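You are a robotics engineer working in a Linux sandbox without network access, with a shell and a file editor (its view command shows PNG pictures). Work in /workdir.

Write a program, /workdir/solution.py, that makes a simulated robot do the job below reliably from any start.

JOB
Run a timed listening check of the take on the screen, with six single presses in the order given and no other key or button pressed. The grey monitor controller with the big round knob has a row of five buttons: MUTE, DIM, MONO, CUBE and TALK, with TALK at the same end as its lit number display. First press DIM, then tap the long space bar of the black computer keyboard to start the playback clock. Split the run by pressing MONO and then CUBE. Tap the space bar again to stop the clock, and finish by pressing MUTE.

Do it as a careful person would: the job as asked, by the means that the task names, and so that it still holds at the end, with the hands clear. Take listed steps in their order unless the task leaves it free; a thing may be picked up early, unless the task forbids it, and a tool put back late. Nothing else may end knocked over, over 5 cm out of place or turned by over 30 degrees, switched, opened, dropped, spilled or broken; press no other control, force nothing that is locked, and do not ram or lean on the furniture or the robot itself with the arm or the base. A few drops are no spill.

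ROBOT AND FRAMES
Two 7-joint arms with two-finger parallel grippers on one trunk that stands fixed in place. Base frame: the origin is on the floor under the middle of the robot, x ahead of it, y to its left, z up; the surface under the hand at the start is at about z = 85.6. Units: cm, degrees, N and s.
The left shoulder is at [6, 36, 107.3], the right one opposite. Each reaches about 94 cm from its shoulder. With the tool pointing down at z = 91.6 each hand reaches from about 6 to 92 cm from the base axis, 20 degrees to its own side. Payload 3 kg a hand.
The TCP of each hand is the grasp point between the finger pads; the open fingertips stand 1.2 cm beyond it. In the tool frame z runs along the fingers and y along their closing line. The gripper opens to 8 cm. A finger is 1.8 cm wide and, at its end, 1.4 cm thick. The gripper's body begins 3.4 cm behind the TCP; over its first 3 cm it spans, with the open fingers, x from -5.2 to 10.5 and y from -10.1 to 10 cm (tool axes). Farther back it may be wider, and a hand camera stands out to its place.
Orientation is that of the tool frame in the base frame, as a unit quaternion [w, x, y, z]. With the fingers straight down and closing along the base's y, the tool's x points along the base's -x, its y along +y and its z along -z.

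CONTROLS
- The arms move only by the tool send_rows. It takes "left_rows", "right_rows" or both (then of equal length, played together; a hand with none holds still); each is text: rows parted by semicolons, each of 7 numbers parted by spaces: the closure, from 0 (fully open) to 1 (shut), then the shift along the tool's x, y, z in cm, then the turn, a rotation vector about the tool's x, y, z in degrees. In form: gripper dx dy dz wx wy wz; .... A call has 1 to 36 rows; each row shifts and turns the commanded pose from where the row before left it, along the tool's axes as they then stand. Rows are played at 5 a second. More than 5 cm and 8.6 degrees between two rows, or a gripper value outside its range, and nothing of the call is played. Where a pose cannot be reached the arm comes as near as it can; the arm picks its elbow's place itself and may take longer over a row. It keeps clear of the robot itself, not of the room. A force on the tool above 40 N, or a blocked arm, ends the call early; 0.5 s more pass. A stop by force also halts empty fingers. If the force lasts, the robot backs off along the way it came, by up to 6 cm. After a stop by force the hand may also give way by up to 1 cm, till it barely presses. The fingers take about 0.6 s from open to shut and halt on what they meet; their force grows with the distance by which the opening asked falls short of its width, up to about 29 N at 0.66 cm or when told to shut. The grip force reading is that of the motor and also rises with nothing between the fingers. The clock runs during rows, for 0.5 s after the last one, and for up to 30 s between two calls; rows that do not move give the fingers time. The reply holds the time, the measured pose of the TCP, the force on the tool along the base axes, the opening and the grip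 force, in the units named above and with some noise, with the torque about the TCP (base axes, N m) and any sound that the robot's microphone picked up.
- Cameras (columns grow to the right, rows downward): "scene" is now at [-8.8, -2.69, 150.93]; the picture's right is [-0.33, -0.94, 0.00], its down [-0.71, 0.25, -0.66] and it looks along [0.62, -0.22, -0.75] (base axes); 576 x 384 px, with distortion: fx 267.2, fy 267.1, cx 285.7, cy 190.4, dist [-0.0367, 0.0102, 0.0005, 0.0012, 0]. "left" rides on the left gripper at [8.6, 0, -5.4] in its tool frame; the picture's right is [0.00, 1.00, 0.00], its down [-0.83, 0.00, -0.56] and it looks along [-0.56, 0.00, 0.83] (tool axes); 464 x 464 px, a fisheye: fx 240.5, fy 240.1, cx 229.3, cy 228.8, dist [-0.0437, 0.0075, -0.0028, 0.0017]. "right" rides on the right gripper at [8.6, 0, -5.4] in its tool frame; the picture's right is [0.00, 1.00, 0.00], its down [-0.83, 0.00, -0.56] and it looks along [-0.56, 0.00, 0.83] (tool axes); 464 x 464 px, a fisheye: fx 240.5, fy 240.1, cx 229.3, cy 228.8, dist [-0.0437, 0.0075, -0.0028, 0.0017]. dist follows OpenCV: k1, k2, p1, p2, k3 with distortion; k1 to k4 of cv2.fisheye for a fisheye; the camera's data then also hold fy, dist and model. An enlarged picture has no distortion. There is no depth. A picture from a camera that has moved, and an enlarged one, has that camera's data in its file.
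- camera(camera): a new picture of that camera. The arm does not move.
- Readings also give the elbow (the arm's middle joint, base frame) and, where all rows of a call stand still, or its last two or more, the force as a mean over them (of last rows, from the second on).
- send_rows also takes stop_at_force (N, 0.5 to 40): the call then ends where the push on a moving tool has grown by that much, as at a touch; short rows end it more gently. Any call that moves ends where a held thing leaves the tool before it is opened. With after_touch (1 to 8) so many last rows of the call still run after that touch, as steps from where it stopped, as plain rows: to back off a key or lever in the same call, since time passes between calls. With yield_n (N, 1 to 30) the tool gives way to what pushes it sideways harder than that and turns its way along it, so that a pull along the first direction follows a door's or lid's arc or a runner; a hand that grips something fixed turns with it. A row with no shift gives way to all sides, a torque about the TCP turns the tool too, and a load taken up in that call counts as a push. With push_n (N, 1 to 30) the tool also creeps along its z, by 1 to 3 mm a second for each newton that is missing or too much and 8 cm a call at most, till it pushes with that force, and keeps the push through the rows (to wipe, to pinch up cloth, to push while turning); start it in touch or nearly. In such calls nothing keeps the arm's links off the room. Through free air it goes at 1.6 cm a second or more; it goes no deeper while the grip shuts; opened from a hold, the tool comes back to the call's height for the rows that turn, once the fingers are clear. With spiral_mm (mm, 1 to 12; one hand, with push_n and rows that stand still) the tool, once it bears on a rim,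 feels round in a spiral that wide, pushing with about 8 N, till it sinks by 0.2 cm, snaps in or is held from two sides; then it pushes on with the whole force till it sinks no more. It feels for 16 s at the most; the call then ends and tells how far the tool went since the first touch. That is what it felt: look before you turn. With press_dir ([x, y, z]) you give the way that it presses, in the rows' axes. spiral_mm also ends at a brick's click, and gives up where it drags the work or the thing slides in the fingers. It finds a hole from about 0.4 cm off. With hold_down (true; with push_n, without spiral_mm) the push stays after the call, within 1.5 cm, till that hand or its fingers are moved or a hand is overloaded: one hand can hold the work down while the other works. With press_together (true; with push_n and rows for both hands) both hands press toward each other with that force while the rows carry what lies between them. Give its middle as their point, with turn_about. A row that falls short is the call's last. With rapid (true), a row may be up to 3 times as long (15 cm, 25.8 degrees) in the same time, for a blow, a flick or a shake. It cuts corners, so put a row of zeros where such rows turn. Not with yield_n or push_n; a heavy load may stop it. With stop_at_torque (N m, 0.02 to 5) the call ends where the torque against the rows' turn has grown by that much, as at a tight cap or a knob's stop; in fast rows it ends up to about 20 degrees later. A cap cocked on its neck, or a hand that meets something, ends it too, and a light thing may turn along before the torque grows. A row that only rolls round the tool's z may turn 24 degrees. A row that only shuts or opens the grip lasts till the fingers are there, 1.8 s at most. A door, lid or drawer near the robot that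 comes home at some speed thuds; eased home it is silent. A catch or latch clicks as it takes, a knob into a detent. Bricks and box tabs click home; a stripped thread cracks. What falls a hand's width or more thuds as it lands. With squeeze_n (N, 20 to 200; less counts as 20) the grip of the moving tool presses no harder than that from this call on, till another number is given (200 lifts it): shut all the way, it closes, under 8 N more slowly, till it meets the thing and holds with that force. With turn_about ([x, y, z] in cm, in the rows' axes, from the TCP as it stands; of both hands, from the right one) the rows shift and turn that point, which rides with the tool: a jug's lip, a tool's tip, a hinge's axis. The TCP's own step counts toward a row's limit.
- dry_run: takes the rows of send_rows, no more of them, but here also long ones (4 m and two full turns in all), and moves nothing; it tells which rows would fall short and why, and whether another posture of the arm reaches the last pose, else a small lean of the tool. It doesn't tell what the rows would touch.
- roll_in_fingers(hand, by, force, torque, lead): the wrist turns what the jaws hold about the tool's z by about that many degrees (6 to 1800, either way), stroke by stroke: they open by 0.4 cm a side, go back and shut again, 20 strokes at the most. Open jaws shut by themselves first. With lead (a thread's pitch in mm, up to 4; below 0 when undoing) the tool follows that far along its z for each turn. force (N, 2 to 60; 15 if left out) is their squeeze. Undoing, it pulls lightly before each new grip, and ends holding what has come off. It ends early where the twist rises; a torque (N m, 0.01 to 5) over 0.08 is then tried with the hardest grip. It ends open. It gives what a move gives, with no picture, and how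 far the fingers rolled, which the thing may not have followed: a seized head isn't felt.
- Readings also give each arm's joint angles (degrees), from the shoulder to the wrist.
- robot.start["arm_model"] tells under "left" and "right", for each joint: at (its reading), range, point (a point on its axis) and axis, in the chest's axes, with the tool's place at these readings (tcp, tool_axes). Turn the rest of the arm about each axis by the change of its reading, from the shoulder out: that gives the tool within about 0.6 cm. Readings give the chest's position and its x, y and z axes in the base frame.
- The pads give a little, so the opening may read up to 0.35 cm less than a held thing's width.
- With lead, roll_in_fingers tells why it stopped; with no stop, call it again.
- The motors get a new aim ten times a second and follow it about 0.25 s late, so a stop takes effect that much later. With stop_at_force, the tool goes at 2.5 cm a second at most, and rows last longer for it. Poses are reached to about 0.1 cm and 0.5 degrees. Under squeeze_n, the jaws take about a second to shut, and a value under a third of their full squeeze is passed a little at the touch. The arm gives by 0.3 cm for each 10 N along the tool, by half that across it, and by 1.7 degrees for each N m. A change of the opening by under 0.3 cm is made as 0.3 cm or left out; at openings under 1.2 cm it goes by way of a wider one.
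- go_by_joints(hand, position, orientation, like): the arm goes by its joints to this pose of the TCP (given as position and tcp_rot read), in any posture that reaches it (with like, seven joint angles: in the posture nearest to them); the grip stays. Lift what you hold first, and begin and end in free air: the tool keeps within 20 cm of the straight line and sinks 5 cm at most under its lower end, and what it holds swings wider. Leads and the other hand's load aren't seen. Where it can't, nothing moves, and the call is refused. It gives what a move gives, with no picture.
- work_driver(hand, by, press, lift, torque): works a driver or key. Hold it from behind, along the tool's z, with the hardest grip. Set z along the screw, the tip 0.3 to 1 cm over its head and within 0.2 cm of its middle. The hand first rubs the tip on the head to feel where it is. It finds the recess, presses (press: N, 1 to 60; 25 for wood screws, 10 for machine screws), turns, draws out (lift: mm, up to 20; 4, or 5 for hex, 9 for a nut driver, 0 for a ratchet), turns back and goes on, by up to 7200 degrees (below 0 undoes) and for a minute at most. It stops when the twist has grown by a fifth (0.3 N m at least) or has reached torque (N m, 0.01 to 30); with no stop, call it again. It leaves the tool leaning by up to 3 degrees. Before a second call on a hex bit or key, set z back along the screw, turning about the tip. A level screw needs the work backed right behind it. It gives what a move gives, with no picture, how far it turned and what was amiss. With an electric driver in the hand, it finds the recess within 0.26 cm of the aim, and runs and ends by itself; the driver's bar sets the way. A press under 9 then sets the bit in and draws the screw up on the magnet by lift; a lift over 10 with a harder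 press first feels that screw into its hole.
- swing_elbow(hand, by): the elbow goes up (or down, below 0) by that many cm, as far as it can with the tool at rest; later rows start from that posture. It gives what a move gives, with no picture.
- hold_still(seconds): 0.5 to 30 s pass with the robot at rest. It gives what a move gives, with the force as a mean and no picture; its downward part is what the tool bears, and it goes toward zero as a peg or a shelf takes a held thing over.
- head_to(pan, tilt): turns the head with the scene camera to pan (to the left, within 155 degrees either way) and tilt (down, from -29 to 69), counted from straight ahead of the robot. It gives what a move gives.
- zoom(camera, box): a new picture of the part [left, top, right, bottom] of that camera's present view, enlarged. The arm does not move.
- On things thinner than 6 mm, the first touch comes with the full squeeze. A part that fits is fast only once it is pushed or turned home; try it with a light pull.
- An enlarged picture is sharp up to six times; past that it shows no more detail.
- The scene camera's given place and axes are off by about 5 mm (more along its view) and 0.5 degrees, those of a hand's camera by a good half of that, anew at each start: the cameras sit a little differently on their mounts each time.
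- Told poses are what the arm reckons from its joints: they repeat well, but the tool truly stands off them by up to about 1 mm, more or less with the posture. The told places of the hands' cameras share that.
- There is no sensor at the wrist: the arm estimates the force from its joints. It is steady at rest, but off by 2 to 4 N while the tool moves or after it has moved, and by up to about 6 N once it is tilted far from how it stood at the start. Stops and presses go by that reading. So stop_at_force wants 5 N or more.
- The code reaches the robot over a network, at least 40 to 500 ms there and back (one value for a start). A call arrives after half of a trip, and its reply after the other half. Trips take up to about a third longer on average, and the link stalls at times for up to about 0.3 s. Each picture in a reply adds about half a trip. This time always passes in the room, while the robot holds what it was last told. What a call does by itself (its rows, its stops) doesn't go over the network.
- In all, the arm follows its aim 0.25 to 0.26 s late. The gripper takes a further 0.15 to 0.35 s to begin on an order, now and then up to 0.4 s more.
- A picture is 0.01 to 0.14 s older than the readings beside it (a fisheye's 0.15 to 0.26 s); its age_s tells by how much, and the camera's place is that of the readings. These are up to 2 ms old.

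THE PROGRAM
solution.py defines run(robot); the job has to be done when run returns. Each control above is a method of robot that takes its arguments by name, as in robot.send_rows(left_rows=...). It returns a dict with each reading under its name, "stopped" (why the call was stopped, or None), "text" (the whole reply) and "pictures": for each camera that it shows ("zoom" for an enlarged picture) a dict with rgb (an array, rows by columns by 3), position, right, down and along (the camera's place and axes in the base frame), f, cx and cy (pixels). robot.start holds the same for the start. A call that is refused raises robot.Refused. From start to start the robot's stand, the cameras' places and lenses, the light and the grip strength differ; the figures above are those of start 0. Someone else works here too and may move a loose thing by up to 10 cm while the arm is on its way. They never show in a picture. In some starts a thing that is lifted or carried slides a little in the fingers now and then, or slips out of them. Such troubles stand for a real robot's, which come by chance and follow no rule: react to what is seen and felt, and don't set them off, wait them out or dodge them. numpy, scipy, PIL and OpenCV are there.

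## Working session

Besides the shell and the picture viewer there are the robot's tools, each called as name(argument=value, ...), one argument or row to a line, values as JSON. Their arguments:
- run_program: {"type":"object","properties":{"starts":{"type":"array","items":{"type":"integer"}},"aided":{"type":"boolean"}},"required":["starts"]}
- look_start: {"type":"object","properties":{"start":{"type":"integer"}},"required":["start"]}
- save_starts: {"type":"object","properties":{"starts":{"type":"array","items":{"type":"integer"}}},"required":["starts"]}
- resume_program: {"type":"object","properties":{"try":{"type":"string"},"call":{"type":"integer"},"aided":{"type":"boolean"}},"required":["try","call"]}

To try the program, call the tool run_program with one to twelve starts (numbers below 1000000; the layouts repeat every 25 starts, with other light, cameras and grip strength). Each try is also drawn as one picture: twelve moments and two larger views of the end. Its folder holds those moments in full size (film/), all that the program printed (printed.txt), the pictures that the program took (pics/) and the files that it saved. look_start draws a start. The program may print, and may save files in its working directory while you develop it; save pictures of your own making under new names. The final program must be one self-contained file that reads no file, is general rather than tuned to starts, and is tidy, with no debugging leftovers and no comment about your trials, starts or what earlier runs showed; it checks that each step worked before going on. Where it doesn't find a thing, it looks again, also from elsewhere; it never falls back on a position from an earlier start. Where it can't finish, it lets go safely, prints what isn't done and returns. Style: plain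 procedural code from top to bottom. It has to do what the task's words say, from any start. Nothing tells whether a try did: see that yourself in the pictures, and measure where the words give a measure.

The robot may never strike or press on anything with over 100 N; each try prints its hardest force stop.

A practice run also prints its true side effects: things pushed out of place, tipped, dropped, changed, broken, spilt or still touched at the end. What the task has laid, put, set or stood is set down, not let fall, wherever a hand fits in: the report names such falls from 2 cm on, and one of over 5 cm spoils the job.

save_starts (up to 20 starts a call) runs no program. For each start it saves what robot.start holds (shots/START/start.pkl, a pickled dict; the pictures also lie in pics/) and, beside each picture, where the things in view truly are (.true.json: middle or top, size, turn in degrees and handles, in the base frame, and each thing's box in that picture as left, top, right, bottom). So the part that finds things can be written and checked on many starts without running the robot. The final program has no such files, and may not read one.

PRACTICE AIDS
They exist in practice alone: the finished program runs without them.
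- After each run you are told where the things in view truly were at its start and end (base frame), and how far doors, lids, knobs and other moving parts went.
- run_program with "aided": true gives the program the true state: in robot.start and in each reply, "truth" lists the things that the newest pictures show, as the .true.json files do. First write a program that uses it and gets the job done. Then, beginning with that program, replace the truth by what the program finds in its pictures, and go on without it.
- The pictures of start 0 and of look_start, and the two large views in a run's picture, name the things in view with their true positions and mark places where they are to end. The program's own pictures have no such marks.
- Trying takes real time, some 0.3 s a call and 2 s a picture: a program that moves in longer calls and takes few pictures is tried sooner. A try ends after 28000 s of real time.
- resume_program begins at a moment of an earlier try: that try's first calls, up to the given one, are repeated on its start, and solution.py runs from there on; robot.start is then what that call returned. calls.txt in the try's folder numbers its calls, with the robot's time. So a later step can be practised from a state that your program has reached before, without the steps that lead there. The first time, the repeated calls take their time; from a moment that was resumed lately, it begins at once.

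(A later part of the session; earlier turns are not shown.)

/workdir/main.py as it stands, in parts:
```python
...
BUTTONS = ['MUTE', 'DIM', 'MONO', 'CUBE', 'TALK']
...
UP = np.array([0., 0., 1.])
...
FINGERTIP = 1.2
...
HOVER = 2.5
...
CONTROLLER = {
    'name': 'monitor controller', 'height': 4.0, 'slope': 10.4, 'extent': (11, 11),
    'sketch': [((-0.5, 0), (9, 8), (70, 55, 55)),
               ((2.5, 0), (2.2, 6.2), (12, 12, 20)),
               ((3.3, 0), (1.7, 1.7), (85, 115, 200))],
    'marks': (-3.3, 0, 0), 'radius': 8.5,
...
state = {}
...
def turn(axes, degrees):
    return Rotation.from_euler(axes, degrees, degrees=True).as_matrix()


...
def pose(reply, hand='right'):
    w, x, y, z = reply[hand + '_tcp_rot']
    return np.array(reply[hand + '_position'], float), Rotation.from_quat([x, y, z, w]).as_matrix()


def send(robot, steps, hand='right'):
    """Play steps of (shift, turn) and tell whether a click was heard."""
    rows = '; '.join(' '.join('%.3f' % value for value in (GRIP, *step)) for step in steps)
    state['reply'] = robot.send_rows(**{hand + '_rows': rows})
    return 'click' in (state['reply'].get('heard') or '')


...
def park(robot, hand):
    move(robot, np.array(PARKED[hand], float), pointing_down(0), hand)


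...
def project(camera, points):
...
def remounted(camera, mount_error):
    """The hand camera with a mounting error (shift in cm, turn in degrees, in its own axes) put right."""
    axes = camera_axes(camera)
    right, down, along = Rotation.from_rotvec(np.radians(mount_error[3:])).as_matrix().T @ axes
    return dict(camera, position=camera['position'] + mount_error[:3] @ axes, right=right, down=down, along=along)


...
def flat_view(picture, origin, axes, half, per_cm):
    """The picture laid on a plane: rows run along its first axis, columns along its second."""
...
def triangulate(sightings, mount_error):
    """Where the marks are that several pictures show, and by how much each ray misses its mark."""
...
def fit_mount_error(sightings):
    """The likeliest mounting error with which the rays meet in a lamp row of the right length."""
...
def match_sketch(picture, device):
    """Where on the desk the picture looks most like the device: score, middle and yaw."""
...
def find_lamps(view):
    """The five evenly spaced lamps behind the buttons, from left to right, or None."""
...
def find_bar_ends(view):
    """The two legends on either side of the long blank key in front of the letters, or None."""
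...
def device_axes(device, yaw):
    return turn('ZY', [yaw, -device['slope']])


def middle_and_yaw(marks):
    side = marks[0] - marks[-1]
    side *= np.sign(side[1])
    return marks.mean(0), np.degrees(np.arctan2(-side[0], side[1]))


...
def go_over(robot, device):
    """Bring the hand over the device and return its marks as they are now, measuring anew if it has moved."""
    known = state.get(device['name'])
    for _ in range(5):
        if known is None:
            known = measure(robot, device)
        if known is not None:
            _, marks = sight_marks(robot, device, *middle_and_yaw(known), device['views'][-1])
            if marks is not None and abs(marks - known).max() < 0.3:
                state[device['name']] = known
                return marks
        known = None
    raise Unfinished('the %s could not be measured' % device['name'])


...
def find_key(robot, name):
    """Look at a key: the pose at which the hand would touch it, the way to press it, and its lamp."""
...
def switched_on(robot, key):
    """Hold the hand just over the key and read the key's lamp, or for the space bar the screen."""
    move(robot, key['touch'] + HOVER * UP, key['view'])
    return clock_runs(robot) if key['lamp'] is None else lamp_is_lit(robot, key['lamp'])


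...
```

View /tmp/m.png

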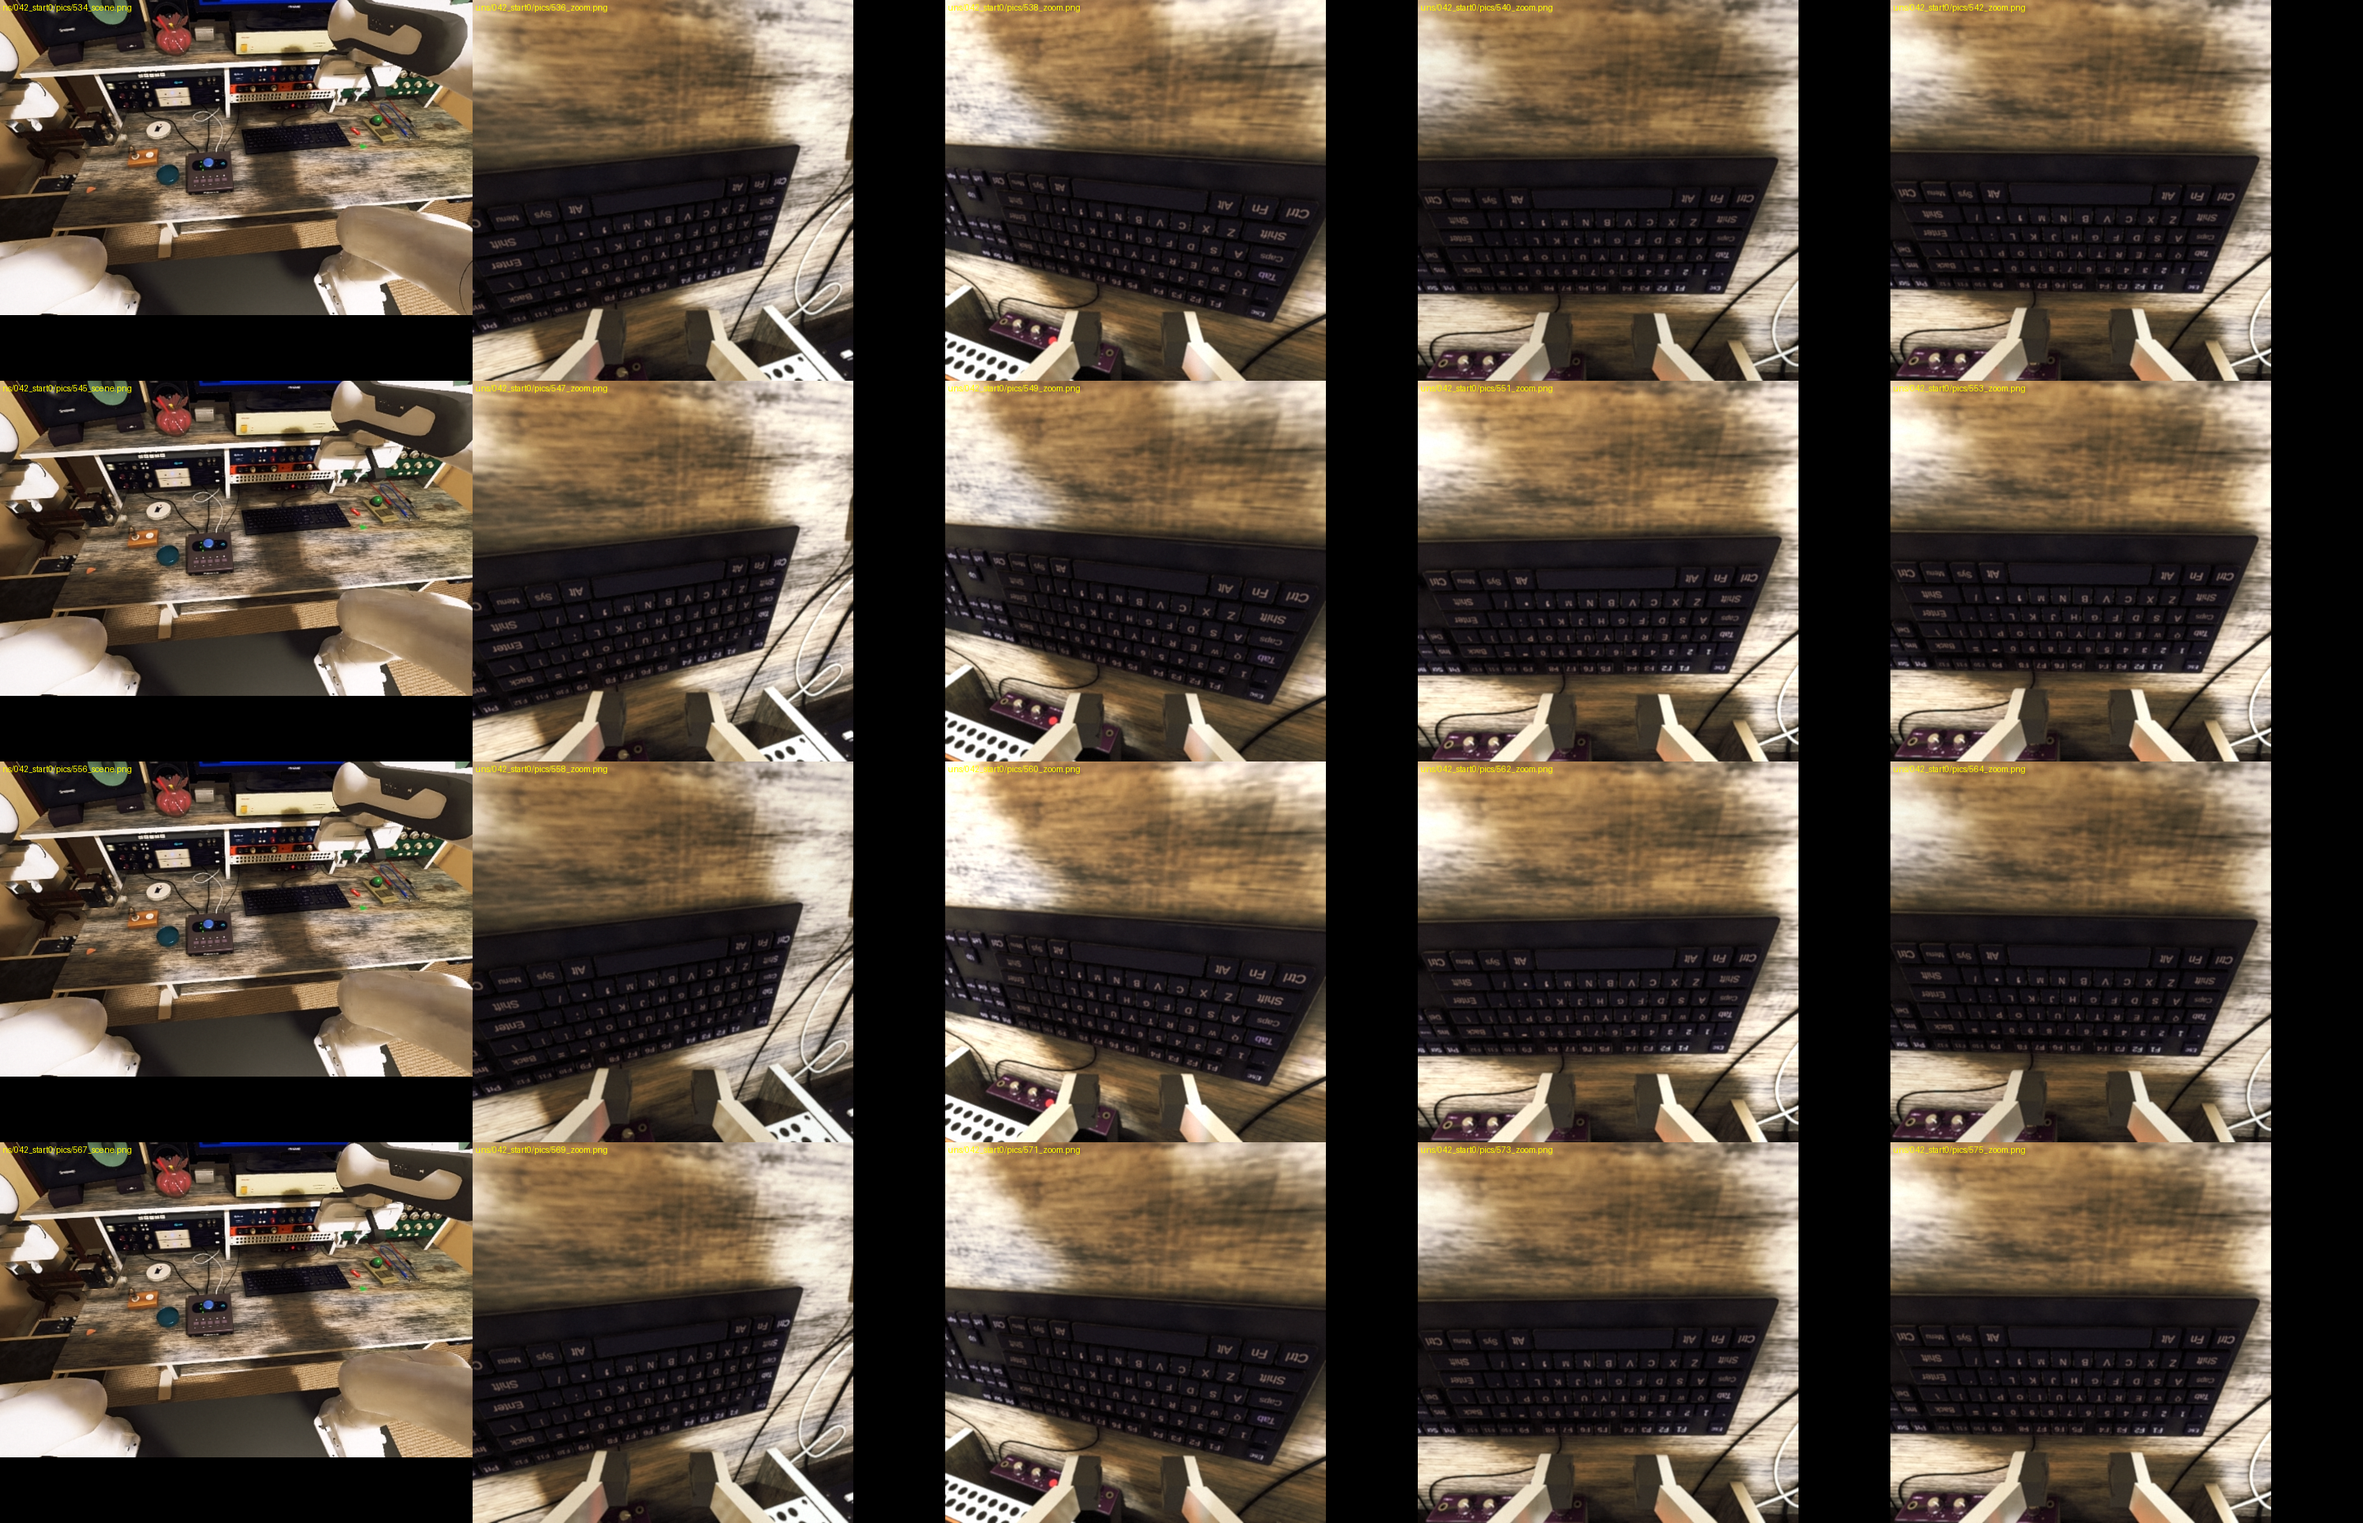

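```bash
cd /workdir && cat > an8.py <<'E'
import pickle,glob,sys,numpy as np,collections
D=[]
for f in sorted(glob.glob(sys.argv[1])): D+=pickle.load(open(f,'rb'))
c=collections.defaultdict(list)
for d in D: c[(d['name']=='space bar',d['variant'])].append(d)
for k in sorted(c):
    S=c[k]; T=[t for d in S for t in d['tr']]
    calm=[d for d in S if not any(t['stopped'] for t in d['tr'])]
    q=np.array([t['q1'] for t in T]); F=np.array([t['force'][2] for t in T]); mv=np.array([t['move'] for t in T])
    print(k,'n',len(T),'bad',sum(d['was']==d['on'] for d in S),'| calm n',sum(len(d['tr']) for d in calm),'bad',sum(d['was']==d['on'] for d in calm),
      '| stops',sum(bool(t['stopped']) for t in T),'again',sum(t['again'] for t in T),'early',sum(t['early'] for t in T),'late',sum(d['late'] for d in S),'q',np.percentile(q,[5,25,50]).round(2),'F',np.percentile(F,[50,95]).round(1),'move',mv.mean(0).round(2),mv.std(0).round(2))
E
python an8.py 'runs/042_*/firm.pkl'
```

```text
(False, ('std', (0.3, 0.3))) n 1827 bad 7 | calm n 1827 bad 7 | stops 0 again 62 early 182 late 0 q [0.1 0.2 0.2] F [5.6 8.6] move [ 0.04  0.01 -0.33] [0.02 0.02 0.14]
(False, ('std', (0.5,))) n 1827 bad 3 | calm n 1827 bad 3 | stops 0 again 6 early 17 late 0 q [0.13 0.2  0.2 ] F [3.5 5.8] move [ 0.05  0.01 -0.36] [0.02 0.02 0.06]
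(False, ('std', (0.65,))) n 1827 bad 28 | calm n 1773 bad 26 | stops 6 again 172 early 261 late 0 q [0.09 0.2  0.2 ] F [ 6.2 12.1] move [ 0.04  0.01 -0.3 ] [0.03 0.02 0.17]
(True, ('corner', (0.7,))) n 1323 bad 6 | calm n 1314 bad 6 | stops 1 again 1 early 75 late 0 q [0.19 0.3  0.3 ] F [5.5 8.7] move [ 0.02  0.01 -0.47] [0.02 0.02 0.14]
(True, ('std', (0.35, 0.35))) n 1323 bad 26 | calm n 1206 bad 26 | stops 13 again 115 early 170 late 0 q [0.15 0.3  0.3 ] F [ 6.1 14.6] move [ 0.01  0.   -0.34] [0.02 0.02 0.2 ]
(True, ('std', (0.7,))) n 1323 bad 18 | calm n 576 bad 6 | stops 132 again 76 early 136 late 0 q [0.16 0.3  0.3 ] F [ 5.1 12.8] move [ 0.01  0.   -0.37] [0.02 0.02 0.19]
```

```bash
cd /workdir && ls runs/042_start0/pics | grep png | head -14 | tr '\n' ' '; cat runs/042_start0/pics/536_zoom.json; cat > replay.py <<'E'
import json,sys,glob,numpy as np,cv2
import main as M
from PIL import Image
def load(f):
    c=json.load(open(f[:-4]+'.json'))
    c={k:(np.array(v) if isinstance(v,list) else v) for k,v in c.items()}
    c['rgb']=np.array(Image.open(f).convert('RGB'))
    if 'f' not in c: c['f']=c['fx']
    return c
def seq(files,device,verbose=True):
    score,middle,yaw=M.match_sketch(load(files[0]),device)
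    middle=middle+M.turn('z',yaw)@device['marks']
    S=[]
    def sight(f,middle,yaw):
        p=load(f); axes=M.device_axes(device,yaw)
        flat=M.flat_view(M.remounted(p,M.state['mount_error']),middle,axes,(6,device['radius']+3),M.PER_CM)
        pl=M.find_lamps(flat) if device is M.CONTROLLER else M.find_bar_ends(flat)
        return p,None if pl is None else middle+pl@axes[:,:2].T,flat
    n=len(device['views'])
    for f in files[1:1+n]:
        p,m,_=sight(f,middle,yaw)
        if verbose: print('  ',f[-12:],None if m is None else m[[0,-1]].round(2).tolist())
        if m is not None:
            S.append((p,M.project(M.remounted(p,M.state['mount_error']),m))); middle,yaw=M.middle_and_yaw(m)
    if device is M.CONTROLLER: M.state['mount_error']=M.fit_mount_error(S)
    known,miss=M.triangulate(S,M.state['mount_error'])
    p,m,flat=sight(files[1+n],*M.middle_and_yaw(known))
    print('known',known[[0,-1]].round(2).tolist(),'miss',abs(miss).max().round(3),'check',None if m is None else (m-known)[[0,-1]].round(2).tolist())
    return flat
if __name__=='__main__':
    F=sorted(glob.glob('runs/042_start0/pics/*.png'))
    F=[f for f in F if '000_' not in f]
    M.state['mount_error']=np.zeros(6)
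    seq(F[:7],M.CONTROLLER); print(M.state['mount_error'].round(2))
    for i in range(5):
        flat=seq(F[-25+5*i:][:5],M.KEYBOARD)
    Image.fromarray(np.clip(flat*2,0,255).astype(np.uint8)).save('/tmp/flat.png')
E
python replay.py
```

```text
000_left.png 000_right.png 000_scene.png 005_scene.png 008_zoom.png 010_zoom.png 012_zoom.png 015_zoom.png 017_zoom.png 019_zoom.png 021_zoom.png 034_zoom.png 061_zoom.png 085_zoom.png {"position": [46.85, -30.03, 104.05], "right": [-0.0043, 0.9526, 0.3041], "down": [0.8257, -0.1681, 0.5385], "along": [0.5641, 0.2534, -0.7858], "f": 275.5, "cx": 224.1, "cy": 304.3, "age_s": 0.244}   008_zoom.png [[38.14, 8.46, 89.73], [38.15, -0.82, 89.59]]
   010_zoom.png [[38.17, 8.28, 89.66], [38.15, -0.98, 89.66]]
   012_zoom.png [[38.1, 8.5, 89.65], [38.07, -0.73, 89.65]]
   015_zoom.png [[38.37, 8.24, 89.7], [38.34, -0.99, 89.7]]
   017_zoom.png [[38.3, 8.21, 89.69], [38.3, -1.05, 89.69]]
known [[38.24, 8.57, 89.41], [38.19, -1.03, 89.41]] miss 0.052 check [[0.02, -0.07, 0.01], [0.03, -0.05, 0.0]]
[ 0.03  0.09 -0.41  0.02 -0.16  0.11]
   525_zoom.png [[53.47, -16.91, 87.6], [53.73, -31.05, 87.6]]
   527_zoom.png [[53.46, -17.03, 87.6], [53.72, -30.74, 87.6]]
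   529_zoom.png [[53.5, -16.93, 87.6], [53.76, -30.95, 87.6]]
known [[53.41, -17.03, 87.78], [53.93, -31.09, 87.14]] miss 0.034 check [[0.1, 0.05, -0.32], [-0.14, 0.1, 0.32]]
   536_zoom.png [[53.47, -16.98, 87.6], [53.76, -31.11, 87.6]]
   538_zoom.png [[53.4, -17.04, 87.6], [53.66, -30.75, 87.6]]
   540_zoom.png [[53.48, -17.04, 87.6], [53.76, -30.97, 87.6]]
known [[53.42, -17.06, 87.67], [53.95, -31.16, 87.05]] miss 0.054 check [[0.14, 0.13, -0.31], [-0.11, 0.07, 0.31]]
   547_zoom.png [[53.51, -16.92, 87.6], [53.8, -31.07, 87.6]]
   549_zoom.png [[53.45, -17.04, 87.6], [53.68, -30.77, 87.6]]
   551_zoom.png [[53.5, -16.97, 87.6], [53.76, -30.94, 87.6]]
known [[53.43, -17.04, 87.75], [53.93, -31.1, 87.15]] miss 0.057 check [[0.09, 0.07, -0.3], [-0.13, 0.08, 0.3]]
   558_zoom.png [[53.44, -16.92, 87.6], [53.73, -31.1, 87.6]]
   560_zoom.png [[53.42, -17.07, 87.6], [53.68, -30.77, 87.6]]
   562_zoom.png [[53.46, -16.95, 87.6], [53.79, -30.97, 87.6]]
known [[53.36, -17.07, 87.81], [53.93, -31.14, 87.11]] miss 0.046 check [[0.15, 0.11, -0.35], [-0.14, 0.16, 0.35]]
   569_zoom.png [[53.53, -16.91, 87.6], [53.8, -31.15, 87.6]]
   571_zoom.png [[53.43, -17.0, 87.6], [53.69, -30.69, 87.6]]
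   573_zoom.png [[53.47, -17.03, 87.6], [53.75, -30.94, 87.6]]
known [[53.44, -17.03, 87.7], [54.02, -31.19, 86.92]] miss 0.055 check [[0.17, 0.13, -0.39], [-0.12, 0.11, 0.39]]
```

```bash
cd /workdir && cat > replay2.py <<'E'
import glob,numpy as np,main as M
from replay import load
def run(d):
    F=[f for f in sorted(glob.glob(d+'/pics/*.png'),key=lambda f:int(f.split('/')[-1].split('_')[0])) if '000_' not in f[-16:][:8] and int(f.split('/')[-1].split('_')[0])>0]
    sc=[i for i,f in enumerate(F) if 'scene' in f]
    M.state['mount_error']=np.zeros(6)
    out=d
    for device,i0 in ((M.CONTROLLER,sc[0]),(M.KEYBOARD,sc[1])):
        files=F[i0:]
        score,middle,yaw=M.match_sketch(load(files[0]),device)
        middle=middle+M.turn('z',yaw)@device['marks']
        S=[]; n=len(device['views'])
        for f in files[1:2+n]:
            p=load(f); axes=M.device_axes(device,yaw)
            flat=M.flat_view(M.remounted(p,M.state['mount_error']),middle,axes,(6,device['radius']+3),M.PER_CM)
            pl=M.find_lamps(flat) if device is M.CONTROLLER else M.find_bar_ends(flat)
            m=middle+pl@axes[:,:2].T
            S.append((p,M.project(M.remounted(p,M.state['mount_error']),m),m)); middle,yaw=M.middle_and_yaw(m)
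        T=[s[:2] for s in S[:n]]
        if device is M.CONTROLLER: M.state['mount_error']=M.fit_mount_error(T)
        known,miss=M.triangulate(T,M.state['mount_error'])
        out+=' | mid %s tilt %.2f len %.2f settle %s'%(known.mean(0).round(2),known[0,2]-known[-1,2],np.linalg.norm(known[0]-known[-1]),(S[-1][2]-S[-2][2]).mean(0)[:2].round(2))
    print(out,M.state['mount_error'].round(2),'age',S[0][0]['age_s'])
for d in sorted(glob.glob('runs/04[012]_*')): run(d)
E
python replay2.py
```

```text
runs/040_start0 | mid [38.23  3.77 89.46] tilt 0.01 len 9.60 settle [ 0.01 -0.02] | mid [ 53.7  -24.12  87.43] tilt 0.77 len 14.13 settle [-0.03 -0.07] [-0.02  0.12 -0.45 -0.01 -0.04  0.02] age 0.23
runs/040_start7 | mid [43.16  8.85 89.57] tilt -0.00 len 9.60 settle [-0.  0.] | mid [ 58.69 -19.06  87.5 ] tilt 0.36 len 14.16 settle [ 0.01 -0.03] [ 0.13  0.15  0.16 -0.09  0.16 -0.09] age 0.171
runs/041_start0 | mid [38.19  3.75 89.38] tilt -0.01 len 9.60 settle [ 0.05 -0.05] | mid [ 53.64 -24.13  87.45] tilt 0.66 len 14.00 settle [0.01 0.05] [-0.01  0.04 -0.4  -0.03 -0.08 -0.09] age 0.246
runs/041_start1 | mid [43.13  8.93 89.52] tilt 0.02 len 9.60 settle [ 0.01 -0.02] | mid [ 58.64 -18.97  87.56] tilt 0.06 len 14.13 settle [ 0.01 -0.  ] [-0.01 -0.08  0.34 -0.01 -0.   -0.04] age 0.179
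runs/041_start2 | mid [38.21  8.86 89.57] tilt 0.01 len 9.59 settle [-0.03  0.05] | mid [ 53.73 -19.02  87.58] tilt 0.16 len 14.13 settle [-0.01 -0.02] [ 0.09  0.18 -0.3  -0.33 -0.05  0.05] age 0.205
runs/041_start3 | mid [38.12  3.95 89.51] tilt -0.01 len 9.60 settle [ 0.03 -0.05] | mid [ 53.53 -23.92  87.6 ] tilt 0.00 len 14.04 settle [-0.05  0.02] [-0.22 -0.17 -0.75  0.09 -0.25 -0.02] age 0.249
runs/041_start4 | mid [43.25  8.94 89.43] tilt -0.06 len 9.60 settle [ 0.01 -0.02] | mid [ 58.62 -19.05  87.62] tilt 0.18 len 14.01 settle [0.02 0.02] [-0.05 -0.2   0.75  0.04 -0.01 -0.27] age 0.231
runs/041_start5 | mid [38.18  8.82 89.48] tilt -0.01 len 9.60 settle [0.01 0.03] | mid [ 53.67 -19.06  87.53] tilt -0.13 len 14.12 settle [-0.01 -0.02] [-0.04  0.06  0.42  0.    0.01 -0.16] age 0.218
runs/041_start6 | mid [38.16  3.83 89.45] tilt -0.04 len 9.60 settle [0.   0.02] | mid [ 53.67 -24.05  87.47] tilt 0.17 len 14.11 settle [-0.   -0.01] [ 0.19 -0.25 -0.26 -0.04  0.14 -0.11] age 0.178
runs/041_start7 | mid [43.18  8.87 89.48] tilt -0.01 len 9.60 settle [-0.   -0.02] | mid [ 58.64 -19.06  87.59] tilt 0.32 len 14.09 settle [ 0.   -0.01] [ 0.13  0.11  0.23 -0.08  0.08 -0.06] age 0.196
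runs/042_start0 | mid [38.22  3.77 89.41] tilt -0.00 len 9.60 settle [-0.02 -0.02] | mid [ 53.67 -24.06  87.46] tilt 0.64 len 14.08 settle [-0.04 -0.09] [ 0.03  0.09 -0.41  0.02 -0.16  0.11] age 0.226
runs/042_start1 | mid [43.14  8.93 89.52] tilt 0.02 len 9.60 settle [-0.02 -0.02] | mid [ 58.62 -18.96  87.61] tilt -0.02 len 14.08 settle [-0.02  0.02] [-0.01 -0.08  0.33 -0.01 -0.01 -0.06] age 0.169
runs/042_start2 | mid [38.21  8.84 89.56] tilt 0.01 len 9.60 settle [-0.01  0.03] | mid [ 53.74 -19.02  87.53] tilt 0.04 len 14.19 settle [ 0.01 -0.03] [ 0.06  0.19 -0.3  -0.3   0.03 -0.21] age 0.213
runs/042_start3 | mid [38.14  3.94 89.55] tilt -0.02 len 9.60 settle [0.03 0.01] | mid [ 53.59 -23.96  87.65] tilt 0.08 len 14.05 settle [-0.03  0.01] [-0.25 -0.16 -0.78  0.01 -0.17 -0.01] age 0.255
runs/042_start4 | mid [43.21  8.93 89.47] tilt -0.03 len 9.60 settle [-0.   -0.04] | mid [ 58.68 -18.99  87.56] tilt 0.09 len 14.08 settle [-0.01  0.  ] [-0.06 -0.17  0.7   0.1   0.18 -0.33] age 0.233
runs/042_start5 | mid [38.2   8.8  89.51] tilt 0.00 len 9.60 settle [0.08 0.04] | mid [ 53.68 -19.12  87.49] tilt 0.11 len 14.16 settle [0.01 0.01] [-0.06  0.07  0.39 -0.04 -0.06  0.32] age 0.247
runs/042_start6 | mid [38.18  3.82 89.5 ] tilt -0.02 len 9.60 settle [0.02 0.01] | mid [ 53.66 -24.09  87.51] tilt 0.18 len 14.13 settle [0.01 0.04] [ 0.14 -0.24 -0.31 -0.09  0.2  -0.03] age 0.158
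runs/042_start7 | mid [43.16  8.85 89.56] tilt 0.01 len 9.60 settle [-0.01 -0.01] | mid [ 58.67 -19.07  87.52] tilt 0.35 len 14.14 settle [ 0.02 -0.05] [ 0.12  0.15  0.15 -0.1   0.22 -0.19] age 0.185
```

```bash
cd /workdir && python - <<'E'
import pickle,glob,numpy as np,collections
D=[]
for f in sorted(glob.glob('runs/042_*/firm.pkl')): D+=pickle.load(open(f,'rb'))
c=collections.defaultdict(list)
for d in D: c[(d['name']=='space bar',d['variant'])].append(d)
for k in sorted(c):
    S=c[k]
    for label,test in [('clean',lambda d:not any(t['stopped'] or t['early'] or t['again'] or t['q0']>0.005 for t in d['tr'])),('noearly',lambda d:not any(t['early'] for t in d['tr']))]:
        C=[d for d in S if test(d)]
        print(k,label,9*len(C),sum(d['was']==d['on'] for d in C))
    print('    bad:',[''.join('E' if t['early'] else 'S' if t['stopped'] else 'A' if t['again'] else 't' if t['q0']>.005 else '.' for t in d['tr']) for d in S if d['was']==d['on']][:14])
E
```

```text
(False, ('std', (0.3, 0.3))) clean 108 0
(False, ('std', (0.3, 0.3))) noearly 450 5
    bad: ['....E....', '...tAAAAA', '...tttAAA', '..ttAAAAA', '..tAAAAA.', '........E', '...tAAAAA']
(False, ('std', (0.5,))) clean 1287 1
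(False, ('std', (0.5,))) noearly 1674 2
    bad: ['...tttttt', '.........', '......tE.']
(False, ('std', (0.65,))) clean 0 0
(False, ('std', (0.65,))) noearly 279 18
    bad: ['..tAAA...', '..tttAAAA', '..ttAAAAA', '....AAAAA', '..E...tAA', '..t.E.tAA', '..E..E.tA', '..tAAAA..', '....tttAA', '..E...tAA', '..tAAAA..', '...ttAAAA', '...E.tAAA', '..tAAAAA.']
(True, ('corner', (0.7,))) clean 225 2
(True, ('corner', (0.7,))) noearly 702 2
    bad: ['..tE..ttt', '...E....t', '.........', '.......tE', '.........', '..tE..ttE']
(True, ('std', (0.35, 0.35))) clean 0 0
(True, ('std', (0.35, 0.35))) noearly 252 11
    bad: ['.tttE...E', '..ttAAAA.', '..tE...tA', '..E..tAAA', '.tE.tAAA.', '..tAAAA..', '..tttAAA.', '..tE...tE', '...E...AA', '.ttAAAA.E', '...tAAAA.', '...E....E', '..ttAAAA.', '...E..tAA']
(True, ('std', (0.7,))) clean 0 0
(True, ('std', (0.7,))) noearly 387 6
    bad: ['...E..ttE', '.tE..tAA.', '.tAAStE.t', '.ttAAAA..', '...S..S..', '.S...E...', '..S.S...S', '..ttE.tE.', '.tE..S.E.', '..S..tE..', '....SS..t', 'S..tttE..', '..tES....', '.ttE.....']
```

```bash
cd /workdir && python - <<'E'
s=open('main.py').read()
old="if marks is not None and abs(marks - known).max() < 0.3:"
new="if marks is not None and np.linalg.norm(marks.mean(0) - known.mean(0)) < 0.4:"
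assert old in s
open('main.py','w').write(s.replace(old,new))
E
cp main.py main_v2.py
cat > dev_firm.py <<'E'

import pickle
def run(robot):
    state.clear()
    state.update(reply=robot.start, mount_error=np.zeros(6))
    park(robot, 'left')
    rng = np.random.default_rng(int(robot.start['left_position'][0] * 100) + SEED)
    data = []
    cmd = np.zeros(3)
    def rows(R, *shifts):
        cmd[:] += np.sum(shifts, 0)
        return send(robot, [(*(s @ R), 0, 0, 0) for s in shifts])
    go_over(robot, CONTROLLER)
    for name in ['space bar']:
        bar = name not in BUTTONS
        part = 'Space key' if bar else name.lower() + ' button'
        now = lambda: ([t['now'] for t in state['reply']['truth'] if t['name'] == part] + [-1])[0]
        key = find_key(robot, name)
        was = switched_on(robot, key)
        geoms = {'std': (key['touch'], key['attitude'])}
        if bar:
            top = key['touch'] + key['attitude'] @ (0, 0, FINGERTIP)
            w = state['reply']['right_grip_width'] / 2
            R = key['attitude'] @ turn('xy', [-10, 12])
            geoms['corner'] = (top + key['attitude'] @ (-0.2, 0, 0) - R @ (-.9, -w - 1.4, 1.2), R)
            R = key['attitude'] @ turn('xy', [0, 12])
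            geoms['edge'] = (top + key['attitude'] @ (-0.2, 0, 0) - R @ (-.9, 0, 1.2), R)
        zero = {}
        for g, (touch, R) in geoms.items():
            move(robot, touch + HOVER * UP, R)
            click = move(robot, touch + 0.45 * UP, R, stride=0.6)
            for k in range(11):
                if click: break
                click = rows(R, -0.1 * UP)
            zero[g] = touch[2] - state['reply']['right_position'][2] - now()
            rows(R, HOVER * UP)
        print({g: round(float(z), 2) for g, z in zero.items()})
        was = switched_on(robot, key)
        V = BAR if bar else BTN
        for batch in range(N):
          for g, steps in V:
            touch, R = geoms[g]
            move(robot, touch + 1.2 * UP, R)
            cmd[:] = pose(state['reply'])[0]
            tr = []
            for rep in range(K):
                err = rng.uniform(-0.16, 0.08)
                off = rng.uniform(-1, 1, 3) * [.1, .15, 0]
                if not bar: off[2] = 0.18 * off[0]
                goal = touch + off - (zero[g] - err) * UP + 0.3 * UP
                p = cmd + (1.2 * UP if rep else 0)
                early = rows(R, *([1.2 * UP] if rep else []), goal + 0.25 * UP - p, -0.15 * UP, -0.1 * UP, 0 * UP)
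                r0 = state['reply']; q0 = now()
                gap = r0['right_position'][2] - touch[2] + zero[g]
                click = early or rows(R, *[s * key['way'] for s in steps])
                r1 = state['reply']; q1 = now()
                again = not click
                if again: click = rows(R, 0.3 * key['way'])
                tr.append(dict(err=err, gap=gap, early=early, click=click, again=again, q0=q0, q1=q1, stopped=r1['stopped'],
                               move=np.subtract(r1['right_position'], r0['right_position']),
                               force=np.subtract(r1['right_wrist_force'], r0['right_wrist_force'])))
                if state['reply']['stopped']:
                    rows(R, 1.2 * UP)
                    cmd[:] = pose(state['reply'])[0]
            late = rows(R, HOVER * UP)
            on = switched_on(robot, key)
            data.append(dict(name=name, variant=(g, steps), was=was, on=on, tr=tr, late=late, zero=zero[g]))
            was = on
          pickle.dump(data, open('firm.pkl', 'wb'))
    send(robot, [(0, 0, -3, 0, 0, 0)] * 5)
    print(len(data), [d['variant'] for d in data if d['was'] == d['on']])
SEED = 1
K = 11
N = 30
BTN = []
BAR = [('std', (0.5,)), ('corner', (0.5,)), ('corner', (0.6,)), ('edge', (0.55,))]
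E
cat main.py dev_firm.py > solution.py
```

```text
(no output)
```

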